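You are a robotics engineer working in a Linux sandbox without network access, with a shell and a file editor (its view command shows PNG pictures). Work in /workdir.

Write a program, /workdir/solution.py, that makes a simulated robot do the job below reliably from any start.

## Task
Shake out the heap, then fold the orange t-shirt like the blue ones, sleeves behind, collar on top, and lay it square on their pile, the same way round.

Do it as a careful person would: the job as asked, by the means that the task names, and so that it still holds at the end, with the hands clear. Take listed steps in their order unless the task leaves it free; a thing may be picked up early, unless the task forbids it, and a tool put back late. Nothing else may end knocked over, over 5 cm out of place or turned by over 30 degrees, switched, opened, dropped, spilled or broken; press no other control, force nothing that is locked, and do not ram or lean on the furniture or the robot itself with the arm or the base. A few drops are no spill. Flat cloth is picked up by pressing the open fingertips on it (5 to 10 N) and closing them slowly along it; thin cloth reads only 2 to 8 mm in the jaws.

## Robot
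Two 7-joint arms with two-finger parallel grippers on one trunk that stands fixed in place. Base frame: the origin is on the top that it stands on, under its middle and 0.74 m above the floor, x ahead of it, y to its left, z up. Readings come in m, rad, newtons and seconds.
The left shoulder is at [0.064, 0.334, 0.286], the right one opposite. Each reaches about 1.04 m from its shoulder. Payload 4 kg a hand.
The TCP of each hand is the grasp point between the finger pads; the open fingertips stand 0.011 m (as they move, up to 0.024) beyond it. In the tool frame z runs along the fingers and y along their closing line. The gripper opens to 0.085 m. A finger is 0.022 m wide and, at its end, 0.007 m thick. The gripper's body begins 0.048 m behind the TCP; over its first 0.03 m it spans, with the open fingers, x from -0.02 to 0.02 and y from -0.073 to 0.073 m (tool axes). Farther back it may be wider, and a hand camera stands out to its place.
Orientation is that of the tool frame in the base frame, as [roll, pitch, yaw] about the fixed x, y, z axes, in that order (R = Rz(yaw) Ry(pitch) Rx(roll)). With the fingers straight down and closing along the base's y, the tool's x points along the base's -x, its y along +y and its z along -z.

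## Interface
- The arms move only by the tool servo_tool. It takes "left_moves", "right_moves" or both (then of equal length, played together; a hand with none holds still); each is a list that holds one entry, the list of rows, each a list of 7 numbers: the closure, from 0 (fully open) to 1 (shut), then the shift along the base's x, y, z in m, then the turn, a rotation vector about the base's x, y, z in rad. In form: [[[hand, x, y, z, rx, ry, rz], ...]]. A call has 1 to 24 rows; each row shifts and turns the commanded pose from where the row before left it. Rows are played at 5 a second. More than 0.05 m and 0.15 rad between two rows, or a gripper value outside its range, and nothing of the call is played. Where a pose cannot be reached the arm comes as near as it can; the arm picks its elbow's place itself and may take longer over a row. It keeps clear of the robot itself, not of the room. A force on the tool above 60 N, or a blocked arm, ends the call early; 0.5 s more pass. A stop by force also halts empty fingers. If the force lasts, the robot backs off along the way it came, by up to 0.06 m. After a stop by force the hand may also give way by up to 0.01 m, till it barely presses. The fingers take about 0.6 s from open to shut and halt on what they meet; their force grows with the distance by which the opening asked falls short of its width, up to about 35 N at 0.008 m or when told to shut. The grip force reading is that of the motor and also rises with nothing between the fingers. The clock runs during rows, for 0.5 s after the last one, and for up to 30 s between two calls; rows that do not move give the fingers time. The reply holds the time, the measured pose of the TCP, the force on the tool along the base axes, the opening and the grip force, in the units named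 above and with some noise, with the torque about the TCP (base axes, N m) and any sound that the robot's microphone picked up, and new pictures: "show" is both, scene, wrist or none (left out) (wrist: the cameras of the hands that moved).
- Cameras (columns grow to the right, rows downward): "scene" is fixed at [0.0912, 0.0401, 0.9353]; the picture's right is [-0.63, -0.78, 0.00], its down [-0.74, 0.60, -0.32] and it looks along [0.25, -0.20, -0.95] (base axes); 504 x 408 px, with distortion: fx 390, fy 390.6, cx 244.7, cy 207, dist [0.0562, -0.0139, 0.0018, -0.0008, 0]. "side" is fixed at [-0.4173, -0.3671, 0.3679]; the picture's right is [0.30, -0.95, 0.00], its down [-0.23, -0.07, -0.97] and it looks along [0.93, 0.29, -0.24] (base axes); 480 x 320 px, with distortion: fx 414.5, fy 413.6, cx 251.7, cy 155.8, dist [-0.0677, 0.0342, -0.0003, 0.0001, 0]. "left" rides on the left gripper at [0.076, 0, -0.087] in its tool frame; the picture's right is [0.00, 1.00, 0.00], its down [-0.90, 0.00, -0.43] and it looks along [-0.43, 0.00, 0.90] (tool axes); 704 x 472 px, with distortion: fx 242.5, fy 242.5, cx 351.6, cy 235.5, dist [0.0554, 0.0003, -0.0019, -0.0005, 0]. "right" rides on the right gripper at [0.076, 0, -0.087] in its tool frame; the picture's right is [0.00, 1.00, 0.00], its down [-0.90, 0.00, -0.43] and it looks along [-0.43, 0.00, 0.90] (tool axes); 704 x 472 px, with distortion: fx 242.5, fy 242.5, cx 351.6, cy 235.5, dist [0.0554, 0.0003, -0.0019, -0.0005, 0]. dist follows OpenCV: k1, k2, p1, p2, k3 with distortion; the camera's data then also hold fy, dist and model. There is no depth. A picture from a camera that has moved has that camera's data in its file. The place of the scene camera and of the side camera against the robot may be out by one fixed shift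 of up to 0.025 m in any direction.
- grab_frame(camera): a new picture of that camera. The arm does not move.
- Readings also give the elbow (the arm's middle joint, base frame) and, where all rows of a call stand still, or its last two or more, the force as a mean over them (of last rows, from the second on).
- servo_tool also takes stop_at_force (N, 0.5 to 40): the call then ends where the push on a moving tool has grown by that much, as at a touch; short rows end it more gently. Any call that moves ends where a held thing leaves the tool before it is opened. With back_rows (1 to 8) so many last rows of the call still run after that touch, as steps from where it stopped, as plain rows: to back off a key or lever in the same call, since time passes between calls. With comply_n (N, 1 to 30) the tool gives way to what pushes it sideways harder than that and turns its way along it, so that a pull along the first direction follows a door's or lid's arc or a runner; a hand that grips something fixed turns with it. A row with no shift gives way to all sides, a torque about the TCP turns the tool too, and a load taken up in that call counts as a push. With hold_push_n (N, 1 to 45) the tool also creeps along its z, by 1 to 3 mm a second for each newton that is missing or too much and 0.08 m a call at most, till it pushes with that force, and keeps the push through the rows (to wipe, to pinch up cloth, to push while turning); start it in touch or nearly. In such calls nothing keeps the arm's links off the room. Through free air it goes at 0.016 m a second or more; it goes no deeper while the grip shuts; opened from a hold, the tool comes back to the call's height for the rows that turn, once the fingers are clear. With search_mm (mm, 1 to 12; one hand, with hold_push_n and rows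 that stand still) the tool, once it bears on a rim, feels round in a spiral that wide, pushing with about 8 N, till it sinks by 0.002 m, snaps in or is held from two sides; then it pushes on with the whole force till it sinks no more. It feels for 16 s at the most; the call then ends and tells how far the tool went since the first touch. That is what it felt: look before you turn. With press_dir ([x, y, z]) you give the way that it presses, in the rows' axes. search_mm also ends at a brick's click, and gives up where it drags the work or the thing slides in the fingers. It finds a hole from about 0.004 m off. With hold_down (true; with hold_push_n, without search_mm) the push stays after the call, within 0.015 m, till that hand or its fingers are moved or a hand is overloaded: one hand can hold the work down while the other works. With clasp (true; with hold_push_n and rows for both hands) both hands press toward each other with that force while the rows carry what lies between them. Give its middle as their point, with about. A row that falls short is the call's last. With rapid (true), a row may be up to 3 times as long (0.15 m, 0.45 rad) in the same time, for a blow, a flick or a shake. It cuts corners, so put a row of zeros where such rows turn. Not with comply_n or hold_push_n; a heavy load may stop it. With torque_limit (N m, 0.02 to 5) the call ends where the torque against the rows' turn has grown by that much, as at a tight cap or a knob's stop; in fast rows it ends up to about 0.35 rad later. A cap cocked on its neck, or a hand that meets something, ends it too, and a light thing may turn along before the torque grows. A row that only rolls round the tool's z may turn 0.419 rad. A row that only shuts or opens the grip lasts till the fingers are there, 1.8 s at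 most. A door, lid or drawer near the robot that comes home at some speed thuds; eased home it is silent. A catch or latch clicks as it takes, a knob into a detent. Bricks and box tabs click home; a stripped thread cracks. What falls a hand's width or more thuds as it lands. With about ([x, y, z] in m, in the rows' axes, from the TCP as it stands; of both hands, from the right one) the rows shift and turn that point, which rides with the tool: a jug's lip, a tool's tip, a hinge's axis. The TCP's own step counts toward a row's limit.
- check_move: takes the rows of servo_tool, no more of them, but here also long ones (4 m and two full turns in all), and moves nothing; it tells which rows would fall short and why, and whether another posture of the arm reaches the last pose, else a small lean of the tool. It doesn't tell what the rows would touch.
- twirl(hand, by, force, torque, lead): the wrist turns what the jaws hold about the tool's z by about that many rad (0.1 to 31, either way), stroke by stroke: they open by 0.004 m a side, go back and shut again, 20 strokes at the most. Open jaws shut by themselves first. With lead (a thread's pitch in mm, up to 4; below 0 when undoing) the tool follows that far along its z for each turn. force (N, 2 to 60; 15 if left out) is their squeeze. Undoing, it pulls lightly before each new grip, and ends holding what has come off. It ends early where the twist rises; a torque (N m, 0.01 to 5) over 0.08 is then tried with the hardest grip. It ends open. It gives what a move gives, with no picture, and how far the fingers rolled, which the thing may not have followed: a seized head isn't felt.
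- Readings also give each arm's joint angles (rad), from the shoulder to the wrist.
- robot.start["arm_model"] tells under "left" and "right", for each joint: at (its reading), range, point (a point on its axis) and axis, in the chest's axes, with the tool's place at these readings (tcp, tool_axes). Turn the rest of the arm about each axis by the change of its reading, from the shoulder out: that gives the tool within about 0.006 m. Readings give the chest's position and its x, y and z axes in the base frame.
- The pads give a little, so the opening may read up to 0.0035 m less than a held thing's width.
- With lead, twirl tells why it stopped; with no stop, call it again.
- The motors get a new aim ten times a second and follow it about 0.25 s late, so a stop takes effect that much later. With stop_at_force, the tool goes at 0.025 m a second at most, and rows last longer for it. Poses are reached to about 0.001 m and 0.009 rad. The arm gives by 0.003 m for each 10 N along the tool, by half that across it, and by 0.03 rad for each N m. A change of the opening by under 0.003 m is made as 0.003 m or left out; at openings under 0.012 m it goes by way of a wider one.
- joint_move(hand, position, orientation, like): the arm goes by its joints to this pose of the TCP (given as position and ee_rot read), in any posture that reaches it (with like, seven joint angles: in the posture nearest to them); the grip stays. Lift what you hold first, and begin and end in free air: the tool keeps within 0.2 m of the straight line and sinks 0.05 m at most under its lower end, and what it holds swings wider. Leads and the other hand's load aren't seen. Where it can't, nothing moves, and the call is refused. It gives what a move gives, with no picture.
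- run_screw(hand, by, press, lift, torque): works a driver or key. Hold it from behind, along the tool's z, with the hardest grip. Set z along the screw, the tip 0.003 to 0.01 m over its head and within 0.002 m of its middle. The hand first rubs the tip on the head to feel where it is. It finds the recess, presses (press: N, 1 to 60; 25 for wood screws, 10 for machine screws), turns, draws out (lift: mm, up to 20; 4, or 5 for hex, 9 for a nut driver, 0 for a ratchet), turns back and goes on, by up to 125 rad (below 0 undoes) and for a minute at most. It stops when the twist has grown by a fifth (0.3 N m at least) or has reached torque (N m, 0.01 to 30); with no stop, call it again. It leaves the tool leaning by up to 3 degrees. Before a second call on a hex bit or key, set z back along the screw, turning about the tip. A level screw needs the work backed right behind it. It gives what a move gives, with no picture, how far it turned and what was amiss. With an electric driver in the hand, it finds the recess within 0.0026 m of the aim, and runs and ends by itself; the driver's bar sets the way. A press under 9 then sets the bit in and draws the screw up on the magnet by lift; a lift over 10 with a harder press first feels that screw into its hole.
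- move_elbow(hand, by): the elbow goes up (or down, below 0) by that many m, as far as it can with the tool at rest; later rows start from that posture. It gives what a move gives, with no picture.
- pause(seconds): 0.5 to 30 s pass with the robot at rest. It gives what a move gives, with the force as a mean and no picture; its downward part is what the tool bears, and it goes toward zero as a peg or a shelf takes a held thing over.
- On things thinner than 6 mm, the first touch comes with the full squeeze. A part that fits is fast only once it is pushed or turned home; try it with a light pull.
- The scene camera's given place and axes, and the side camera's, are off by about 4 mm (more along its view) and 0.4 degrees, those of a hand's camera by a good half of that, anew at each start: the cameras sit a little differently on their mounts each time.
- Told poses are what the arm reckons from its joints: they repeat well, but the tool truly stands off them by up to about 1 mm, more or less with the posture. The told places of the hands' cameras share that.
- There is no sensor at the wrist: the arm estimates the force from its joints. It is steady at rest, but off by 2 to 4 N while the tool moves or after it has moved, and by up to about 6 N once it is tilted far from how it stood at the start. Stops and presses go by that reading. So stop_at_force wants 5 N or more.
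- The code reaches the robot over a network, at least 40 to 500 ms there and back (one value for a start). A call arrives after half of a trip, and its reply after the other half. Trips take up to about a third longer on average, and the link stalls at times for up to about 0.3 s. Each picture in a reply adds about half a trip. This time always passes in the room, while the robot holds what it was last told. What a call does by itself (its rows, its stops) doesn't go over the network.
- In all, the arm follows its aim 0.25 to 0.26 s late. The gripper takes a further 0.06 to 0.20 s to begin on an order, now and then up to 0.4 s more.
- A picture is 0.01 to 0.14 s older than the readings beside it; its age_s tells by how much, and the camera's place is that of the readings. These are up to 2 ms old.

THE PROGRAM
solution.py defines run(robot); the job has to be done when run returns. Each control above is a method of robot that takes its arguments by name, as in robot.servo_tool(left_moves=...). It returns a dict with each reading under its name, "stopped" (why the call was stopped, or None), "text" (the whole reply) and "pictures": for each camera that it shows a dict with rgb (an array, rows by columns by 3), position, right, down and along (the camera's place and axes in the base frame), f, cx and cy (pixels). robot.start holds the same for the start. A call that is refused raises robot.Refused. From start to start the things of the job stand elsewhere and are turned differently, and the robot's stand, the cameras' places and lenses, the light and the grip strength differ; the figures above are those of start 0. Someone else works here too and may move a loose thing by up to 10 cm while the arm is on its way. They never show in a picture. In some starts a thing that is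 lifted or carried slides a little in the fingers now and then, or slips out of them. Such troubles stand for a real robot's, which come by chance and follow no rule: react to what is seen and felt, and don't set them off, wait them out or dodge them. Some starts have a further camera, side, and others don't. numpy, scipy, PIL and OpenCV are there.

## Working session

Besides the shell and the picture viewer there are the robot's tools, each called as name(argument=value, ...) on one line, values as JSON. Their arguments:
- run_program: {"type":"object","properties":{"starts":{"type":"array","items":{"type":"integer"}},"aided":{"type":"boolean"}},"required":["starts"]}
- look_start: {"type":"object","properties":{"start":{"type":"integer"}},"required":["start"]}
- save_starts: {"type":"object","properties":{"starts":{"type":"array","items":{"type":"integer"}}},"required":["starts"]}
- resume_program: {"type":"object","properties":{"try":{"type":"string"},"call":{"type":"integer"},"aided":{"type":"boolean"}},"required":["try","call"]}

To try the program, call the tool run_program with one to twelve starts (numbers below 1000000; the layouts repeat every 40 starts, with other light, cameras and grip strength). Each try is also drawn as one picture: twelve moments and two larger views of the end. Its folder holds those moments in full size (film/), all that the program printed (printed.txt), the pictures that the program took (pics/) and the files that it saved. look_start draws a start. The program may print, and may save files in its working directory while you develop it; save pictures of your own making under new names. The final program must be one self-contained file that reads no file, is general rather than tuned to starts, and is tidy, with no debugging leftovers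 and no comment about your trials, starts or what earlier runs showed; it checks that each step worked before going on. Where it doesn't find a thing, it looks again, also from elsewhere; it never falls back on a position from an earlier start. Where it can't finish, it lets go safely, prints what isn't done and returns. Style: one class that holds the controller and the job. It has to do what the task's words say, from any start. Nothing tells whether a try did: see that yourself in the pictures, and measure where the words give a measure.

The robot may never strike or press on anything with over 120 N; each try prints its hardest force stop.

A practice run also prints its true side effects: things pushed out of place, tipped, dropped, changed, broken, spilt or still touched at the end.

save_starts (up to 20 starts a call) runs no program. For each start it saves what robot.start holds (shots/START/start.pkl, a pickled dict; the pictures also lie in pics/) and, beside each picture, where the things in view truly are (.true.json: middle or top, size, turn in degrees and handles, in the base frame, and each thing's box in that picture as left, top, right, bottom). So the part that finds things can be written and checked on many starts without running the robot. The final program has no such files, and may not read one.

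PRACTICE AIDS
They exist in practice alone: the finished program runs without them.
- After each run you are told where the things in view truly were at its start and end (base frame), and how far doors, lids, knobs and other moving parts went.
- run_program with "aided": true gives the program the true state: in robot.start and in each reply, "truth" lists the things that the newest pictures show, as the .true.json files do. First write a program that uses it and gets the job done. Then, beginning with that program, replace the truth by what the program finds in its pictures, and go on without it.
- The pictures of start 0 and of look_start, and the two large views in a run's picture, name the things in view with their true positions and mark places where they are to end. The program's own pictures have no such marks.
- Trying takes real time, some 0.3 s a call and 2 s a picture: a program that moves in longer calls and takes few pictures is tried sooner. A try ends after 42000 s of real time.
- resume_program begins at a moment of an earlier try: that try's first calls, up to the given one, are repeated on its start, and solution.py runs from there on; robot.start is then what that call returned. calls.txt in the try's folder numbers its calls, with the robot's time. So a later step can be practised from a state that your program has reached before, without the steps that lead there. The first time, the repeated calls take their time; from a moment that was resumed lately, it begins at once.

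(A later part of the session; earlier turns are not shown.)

```bash
cd /workdir; cat dev/base.py; cat dev/vis.py
```

```text
import time, json, pickle
import cv2
import numpy as np
from scipy.spatial.transform import Rotation as Rot

HANDS = ("left", "right")
OTHER = {"left": "right", "right": "left"}
SH = {"left": np.array([0.06, 0.33]), "right": np.array([0.06, -0.33])}
L1, L2, L3, SHZ = 0.4208, 0.3143, 0.3095, 0.2857
def wrap(a): return (a + np.pi) % (2 * np.pi) - np.pi
def unit(v): v = np.asarray(v, float); return v / max(np.linalg.norm(v), 1e-9)
def ang(v): return float(np.arctan2(v[1], v[0]))
def vec(a): return np.array([np.cos(a), np.sin(a)])
def perp(v): return np.array([-v[1], v[0]])
def planar(r, z, tilt):
    a, b = r - L3 * np.sin(tilt), z + L3 * np.cos(tilt) - SHZ
    c = (a * a + b * b - L1 * L1 - L2 * L2) / (2 * L1 * L2)
    q4 = np.arccos(np.clip(c, -1, 1))
    q2 = np.arctan2(a, b) - np.arctan2(L2 * np.sin(q4), L1 + L2 * np.cos(q4))
    return q2, q4, np.pi - q2 - q4 - tilt
TILTS = np.array(sorted(np.arange(-0.8, 1.3, 0.01), key=abs))
def lean(h, p):
    q2, q4, q6 = planar(np.linalg.norm(p[:2] - SH[h]), p[2], TILTS)
    ok = (q4 < 2.47) & (q4 > 0.45) & (q6 < 1.93)
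    return TILTS[np.argmax(ok)]
def tool(h, p, yaw):
    """yaw: direction of the tool's x (camera side)"""
    p = np.asarray(p, float)
    R = Rot.from_euler("z", yaw) * Rot.from_euler("x", np.pi)
    return Rot.from_rotvec(np.r_[-perp(unit(p[:2] - SH[h])), 0] * lean(h, p)) * R
def reachout(w): return 0.024 - (0.0567 - np.sqrt(0.057 ** 2 - (w / 2 - 0.006) ** 2))
def closure(w): return float(np.clip(1 - w / 0.085, 0, 1))

class Base:
    def __init__(self, robot):
        self.robot = robot
        self.last = robot.start
        self.grip = {h: (0.0 if robot.start[h + "_grip_width"] > 0.015 else 1.0) for h in HANDS}
        self.t0 = time.time()
        self.f = open("log.txt", "w"); self.hist = []; self.n = 0
        self.truth = None
    def log(self, *a): print(*a, file=self.f, flush=True)
    def pos(self, h): return np.array(self.last[h + "_position"], float)
    def rot(self, h): return Rot.from_euler("xyz", self.last[h + "_ee_rot"])
    def yaw(self, h):
        x = self.rot(h).as_matrix()
        z = x[:, 2]; ax = np.cross(z, [0, 0, -1]); s = np.linalg.norm(ax)
        x = Rot.from_rotvec(ax / max(s, 1e-9) * np.arctan2(s, -z[2])).apply(x[:, 0])
        hd = ang(self.pos(h)[:2] - SH[h])
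        return hd + wrap(ang(x) - hd)
    def rows(self, rows, **kw):
        before = self.last
        self.last = self.robot.servo_tool(**{h + "_moves": [[list(map(float, r)) for r in v]] for h, v in rows.items()}, **kw)
        self.hist.append((rows, kw, {k: v for k, v in self.last.items() if k != "pictures"}))
        pickle.dump(self.hist, open("hist.pkl", "wb"))
        for h, v in rows.items(): self.grip[h] = v[-1][0]
        if self.last["stopped"]: self.log("  stopped:", self.last["stopped"])
        extra = [l for l in self.last["text"].split("\n") if not l.startswith(("left", "right", "chest", "t:", "stopped"))]
        if extra: self.log("  text:", extra)
        return self.last
    def path(self, ways, step=0.047, turn=0.14, **kw):
        """ways: hand -> list of (xyz, yaw, grip[, min rows]); None keeps the value"""
        cur = {h: (self.pos(h), self.yaw(h), self.grip[h]) for h in ways}
        poses = {h: [(self.pos(h), self.rot(h), self.grip[h])] for h in ways}
        for i in range(len(next(iter(ways.values())))):
            goal = {h: (cur[h][0] if w[i][0] is None else np.array(w[i][0], float), cur[h][1] if w[i][1] is None else w[i][1], cur[h][2] if w[i][2] is None else w[i][2]) for h, w in ways.items()}
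            n = max(w[i][3] if len(w[i]) > 3 else 1 for w in ways.values())
            while True:
                seg = {}; ok = True
                for h in ways:
                    a, b = cur[h], goal[h]
                    off = (poses[h][-1][1] * tool(h, a[0], a[1]).inv()).as_rotvec()
                    seg[h] = [poses[h][-1]]
                    for k in range(1, n + 1):
                        s = k / n; p = a[0] + (b[0] - a[0]) * s
                        R = Rot.from_rotvec(off * (1 - s)) * tool(h, p, a[1] + (b[1] - a[1]) * s)
                        ok &= np.linalg.norm(p - seg[h][-1][0]) <= step and (R * seg[h][-1][1].inv()).magnitude() <= turn
                        seg[h].append((p, R, a[2] + (b[2] - a[2]) * s))
                if ok or n > 90: break
                n += 1
            for h in ways: poses[h] += seg[h][1:]
            cur = goal
        rows = {h: [np.r_[b[2], b[0] - a[0], (b[1] * a[1].inv()).as_rotvec()] for a, b in zip(v, v[1:])] for h, v in poses.items()}
        n = len(next(iter(rows.values())))
        for i in range(0, n, 24):
            self.rows({h: v[i:i + 24] for h, v in rows.items()}, **kw)
            if self.last["stopped"]: break
        for h in ways:
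            e = np.linalg.norm(self.pos(h) - cur[h][0])
            if e > 0.006: self.log("  SHORT", h, np.round(cur[h][0], 3), self.pos(h), self.last[h + "_joint angles"])
        return self.last
    def fast(self, ways): return self.path(ways, step=0.1, turn=0.3, rapid=True)
    def posture(self, h, p, yaw):
        hd = ang(np.array(p[:2]) - SH[h])
        q2, q4, q6 = planar(np.linalg.norm(np.array(p[:2]) - SH[h]), p[2], lean(h, np.array(p)))
        s = 1 if h == 'left' else -1
        like = [-s * hd, q2, 0, q4, 0, q6, s * wrap(hd - yaw)]
        self.last = self.robot.joint_move(hand=h, position=[float(v) for v in p], orientation=[float(v) for v in tool(h, p, yaw).as_euler("xyz")], like=[float(v) for v in like])
        self.log("posture", h, np.round(like, 2), self.last[h + "_joint angles"], self.last["t"])
    def snap(self, *cams):
        out = []
        for c in cams:
            r = self.robot.grab_frame(camera=c)
            out.append(r["pictures"][c])
            for t in r.get("truth", []):
                if "orange" in t["name"]: self.truth = t
        if self.truth: self.log("   truth", {k: self.truth[k] for k in ("own_corners", "neck", "lies_open", "top_z") if k in self.truth})
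        return out
    def say(self, tag):
        L = self.last
        self.log(f"[{L['t']:.1f} / {time.time()-self.t0:.0f}s] {tag}", *[f"{h[0]} {L[h+'_position']} F{L[h+'_force']} w{L[h+'_grip_width']}" for h in HANDS])
    def save(self, rgb, tag):
        self.n += 1
        cv2.imwrite(f"m{self.n:02d}_{tag}.png", rgb[..., ::-1])
def project(p, P):
    d = np.asarray(P, float) - np.asarray(p["position"])
    z = d @ np.asarray(p["along"]); zz = np.maximum(z, 1e-6)
    x = d @ np.asarray(p["right"]) / zz; y = d @ np.asarray(p["down"]) / zz
    k1, k2, p1, p2, k3 = p.get("dist", [0] * 5)
    r2 = x * x + y * y
    ok = (z > 0.01) & (r2 < 4); r2 = np.minimum(r2, 4)
    s = 1 + k1 * r2 + k2 * r2 * r2 + k3 * r2 ** 3
    u = (x * s + 2 * p1 * x * y + p2 * (r2 + 2 * x * x)) * p["f"] + p["cx"]
    v = (y * s + p1 * (r2 + 2 * y * y) + 2 * p2 * x * y) * p.get("fy", p["f"]) + p["cy"]
    return np.where(ok, u, -1e3), np.where(ok, v, -1e3)
RES = 0.002
GX, GY = np.meshgrid(np.arange(0.8, -0.2, -RES), np.arange(0.7, -0.7, -RES), indexing="ij")
def top(p, z=0.0):
    u, v = project(p, np.stack([GX, GY, np.full_like(GX, z)], -1))
    return cv2.remap(p["rgb"], u.astype("f4"), v.astype("f4"), cv2.INTER_LINEAR)
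def orange(rgb):
    hsv = cv2.cvtColor(cv2.GaussianBlur(rgb, (3, 3), 0), cv2.COLOR_RGB2HSV)
    return (hsv[..., 0] > 5) & (hsv[..., 0] < 24) & (hsv[..., 1] > 115) & (hsv[..., 2] > 50)
def blob(mask, near):
    n, lab, st, cen = cv2.connectedComponentsWithStats(cv2.morphologyEx(mask.astype("u1"), cv2.MORPH_OPEN, np.ones((3, 3))))
    best = min((i for i in range(1, n) if st[i, 4] > 500), key=lambda i: np.hypot(GX[lab == i] - near[0], GY[lab == i] - near[1]).min())
    return np.c_[GX[lab == best], GY[lab == best]]
```

```bash
cd /workdir; cat dev/e3.py; cat dev/kin.py
```

```text
class Exp(Base):
    def park(self, h): return np.array([0.33, 0.42 if h == "left" else -0.45, 0.35])
    def near_yaw(self, h, p, a):
        hd = ang(p[:2] - SH[h]); return hd + wrap(2 * (a - hd)) / 2
    def look(self, c, tag):
        p = np.array([min(c[0] + 0.06, 0.45), c[1], 0.42])
        self.fast({"right": [(np.r_[self.pos("right")[:2], max(0.2, self.pos("right")[2])], None, 0), (p, 0.0, 0)], "left": [(np.r_[self.pos("left")[:2], max(0.2, self.pos("left")[2])], None, 0), (self.park("left"), 0.0, 0)]})
        self.rows({"right": [[0] * 7]})
        pic = self.snap("right")[0]
        im = top(pic, 0.005); self.save(im, tag); self.say("looked " + tag)
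        return blob(orange(im) & (GX < self.edge), c)
    def pinch(self, at, w=0.06):
        """at: hand -> (xy, direction of the tool's x)"""
        at = {h: (g, self.near_yaw(h, g, a)) for h, (g, a) in at.items()}
        self.fast({h: [(np.r_[g, 0.12], a, closure(w))] for h, (g, a) in at.items()})
        z0, z1 = reachout(w) + 0.002, 0.0255
        self.path({h: [(np.r_[g, 0.04], a, None), (np.r_[g, z0], a, None, 2), (np.r_[g, z1], a, 1, 5), (np.r_[g, z1 + 0.0002], a, 1, 1)] for h, (g, a) in at.items()})
        if self.last["stopped"]: self.path({h: [(np.r_[g, z1], a, 1, 4)] for h, (g, a) in at.items()})
        self.say("pinched")
        self.snap(*at)
    def lay2(self, span, drop, end, d, tag):
        n = np.array([0.0, 1.0]); side = {"left": 1, "right": -1}
        def P(h, back, z): return np.r_[end - d * back + side[h] * n * span / 2, z]
        a, b = self.pos("left"), self.pos("right")
        turn = wrap(np.pi / 2 - ang(a - b))
        ways = {h: [(np.r_[self.pos(h)[:2], 0.12], None, 1), (P(h, drop + 0.02, drop + 0.08), self.yaw(h) + turn, 1)] for h in HANDS}
        self.path(ways); self.say("hang")
        self.path({h: [(P(h, drop + 0.02, drop + 0.15), None, 1), (P(h, drop + 0.02, drop + 0.05), None, 1), (P(h, drop + 0.02, drop + 0.15), None, 1), (P(h, drop + 0.02, drop + 0.05), None, 1)] for h in HANDS}, step=0.12, turn=0.4, rapid=True)
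        self.say("shaken"); self.snap("side")
        self.path({h: [(P(h, drop - 0.08, drop - 0.03), None, 1), (P(h, 0.04, 0.06), None, 1), (P(h, 0, 0.034), None, 1), (P(h, 0, 0.032), None, closure(0.04), 3), (P(h, -0.005, 0.1), None, None)] for h in HANDS})
        self.say("laid")
        return self.look(end - d * drop / 2, tag)
    def corner(self, pts, k, inset=0.022):
        near = pts[np.linalg.norm(pts - k, axis=1) < 0.06]
        out = unit(k - near.mean(0))
        return k - inset * out, ang(out)
    def go(self):
        tr = [t for t in self.robot.start["truth"] if "orange" in t["name"]][0]
        c = np.array(tr["centre"][:2])
        self.edge = {0.248: 0.52, 0.269: 0.51, 0.299: 0.55}.get(tr["centre"][0], 0.61)
        for h in HANDS: self.posture(h, self.park(h), 0.0)
        pts = self.look(c, "heap")
        tip = pts[np.argmax(np.linalg.norm(pts - c, axis=1))]
        h = min(HANDS, key=lambda k: abs(np.linalg.norm(tip - SH[k]) - 0.42)); o = OTHER[h]
        s = 1 if h == "left" else -1
        mid = np.array([0.36, c[1] - 0.05 if c[1] > -0.06 else c[1]])
        if h == "left": self.fast({"right": [(self.park("right"), 0.0, 0)]})
        self.pinch({h: self.corner(pts, tip, 0.025)})
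        def P(y, z): return np.r_[mid + [0, s * y], z]
        yaw = self.yaw(h)
        self.path({h: [(np.r_[self.pos(h)[:2], 0.15], None, 1), (P(-0.1, 0.52), None, 1)]})
        self.path({h: [(P(-0.1, 0.42), None, 1), (P(-0.1, 0.54), None, 1), (P(-0.1, 0.42), None, 1), (P(-0.1, 0.54), None, 1)]}, step=0.13, turn=0.4, rapid=True)
        self.say("hung"); self.snap("side")
        self.path({h: [(P(-0.22, 0.5), None, 1), (P(-0.1, 0.38), None, 1), (P(0.17, 0.08), None, 1), (P(0.21, 0.05), None, 1)],
                   o: [(None, None, 0), (None, None, 0), (np.r_[0.42, mid[1] - s * 0.25, 0.3], 0.0, 0), (None, None, 0)]})
        self.say("rope")
        im = top(self.snap(o)[0], 0.005); self.save(im, "rope")
        pts = blob(orange(im) & (GX < self.edge), mid)
        tip = pts[np.argmax(np.linalg.norm(pts - self.pos(h)[:2], axis=1))]
        g = self.corner(pts, tip)
        span = np.linalg.norm(g[0] - self.pos(h)[:2]); self.log("span", span)
        self.pinch({o: g})
        pts = self.lay2(span + 0.015, 0.27, np.array([self.edge - 0.1, mid[1]]), np.array([1.0, 0]), "diam")
        for it in range(2):
            K = np.array(self.truth["own_corners"])[:, :2]
            cont = cv2.convexHull(pts.astype("f4"))
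            depth = [cv2.pointPolygonTest(cont, tuple(map(float, k)), True) for k in K]
            self.log("depth", np.round(depth, 3))
            if max(depth[:2]) < 0.025 or it == 1: pair, span, drop = (0, 1), 0.245, 0.37
            else: pair, span, drop = (2, 3), 0.40, 0.3
            ks = sorted([K[i] for i in pair], key=lambda k: -k[1])
            g = [self.corner(pts, k) for k in ks]
            d = np.linalg.norm(g[0][0] - g[1][0]); self.log("pair", pair, d)
            self.pinch({"left": g[0], "right": g[1]})
            pts = self.lay2(max(span, d) , drop, np.array([self.edge - 0.07, mid[1]]), np.array([1.0, 0]), "flat")
            if pair == (0, 1): break
def run(robot):
    e = Exp(robot)
    try: e.go()
    except Exception:
        import traceback; e.log(traceback.format_exc()); print("error")
import numpy as np, pickle
from scipy.spatial.transform import Rotation as Rot
M = pickle.load(open('/workdir/shots/0/start.pkl', 'rb'))['arm_model']
CH = np.array([0, 0, .2857])
def rod(a, t):
    K = np.array([[0, -a[2], a[1]], [a[2], 0, -a[0]], [-a[1], a[0], 0]]); return np.eye(3) + np.sin(t) * K + (1 - np.cos(t)) * K @ K
class Arm:
    def __init__(s, h):
        m = M[h]; s.at = np.array(m['at']); s.lim = np.array(m['range']); s.P = np.array(m['point']) + CH; s.A = np.array(m['axis']); s.A /= np.linalg.norm(s.A, axis=1)[:, None]
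        s.tcp = np.array(m['tcp']) + CH; s.R0 = Rot.from_matrix(np.array(m['tool_axes']).T).as_matrix(); s.q = s.at.copy()
    def fk(s, q):
        R = np.eye(3); t = np.zeros(3); P = []; A = []
        for i in range(7):
            p = R @ s.P[i] + t; a = R @ s.A[i]; P.append(p); A.append(a)
            r = rod(a, q[i] - s.at[i]); R = r @ R; t = r @ (t - p) + p
        return R @ s.tcp + t, R @ s.R0, np.array(P), np.array(A)
    def ik(s, p, R, n=8, W=np.ones(7)):
        q = s.q.copy()
        for it in range(n):
            x, Rx, P, A = s.fk(q)
            e = np.r_[p - x, .3 * Rot.from_matrix(R @ Rx.T).as_rotvec()]
            if np.abs(e).max() < 2e-4: break
            J = np.r_[np.cross(A, x - P).T, .3 * A.T] * W; dq = np.zeros(7); free = np.ones(7, bool)
            for k in range(3):
                Jf = J * free; d = W * (Jf.T @ np.linalg.solve(Jf @ Jf.T + 2e-4 * np.eye(6), e))
                bad = free & (((q >= s.lim[:, 1] - 1e-6) & (d > 0)) | ((q <= s.lim[:, 0] + 1e-6) & (d < 0)))
                if not bad.any(): break
                free &= ~bad
            q = np.clip(q + d / max(1, np.abs(d).max() / .25), *s.lim.T)
        s.q = q; return s.fk(q)
if __name__ == '__main__':
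    np.set_printoptions(precision=2, suppress=True, linewidth=200)
    H = pickle.load(open('/workdir/runs/005_start32/hist.pkl', 'rb'))
    for h in ('left', 'right'):
        a = Arm(h); a.q = np.array(H[0][2][h + '_joint angles']); p, R = a.fk(a.q)[:2]
        for rows, kw, r in H[1:]:
            for row in rows.get(h, []):
                for k in range(2):
                    p = p + np.array(row[1:4]) / 2; R = Rot.from_rotvec(np.array(row[4:]) / 2).as_matrix() @ R; a.ik(p, R)
            if h in rows and len(rows[h]) > 6: print(h, a.q, np.array(r[h + '_joint angles']), np.array(r[h + '_position']) - p)
```

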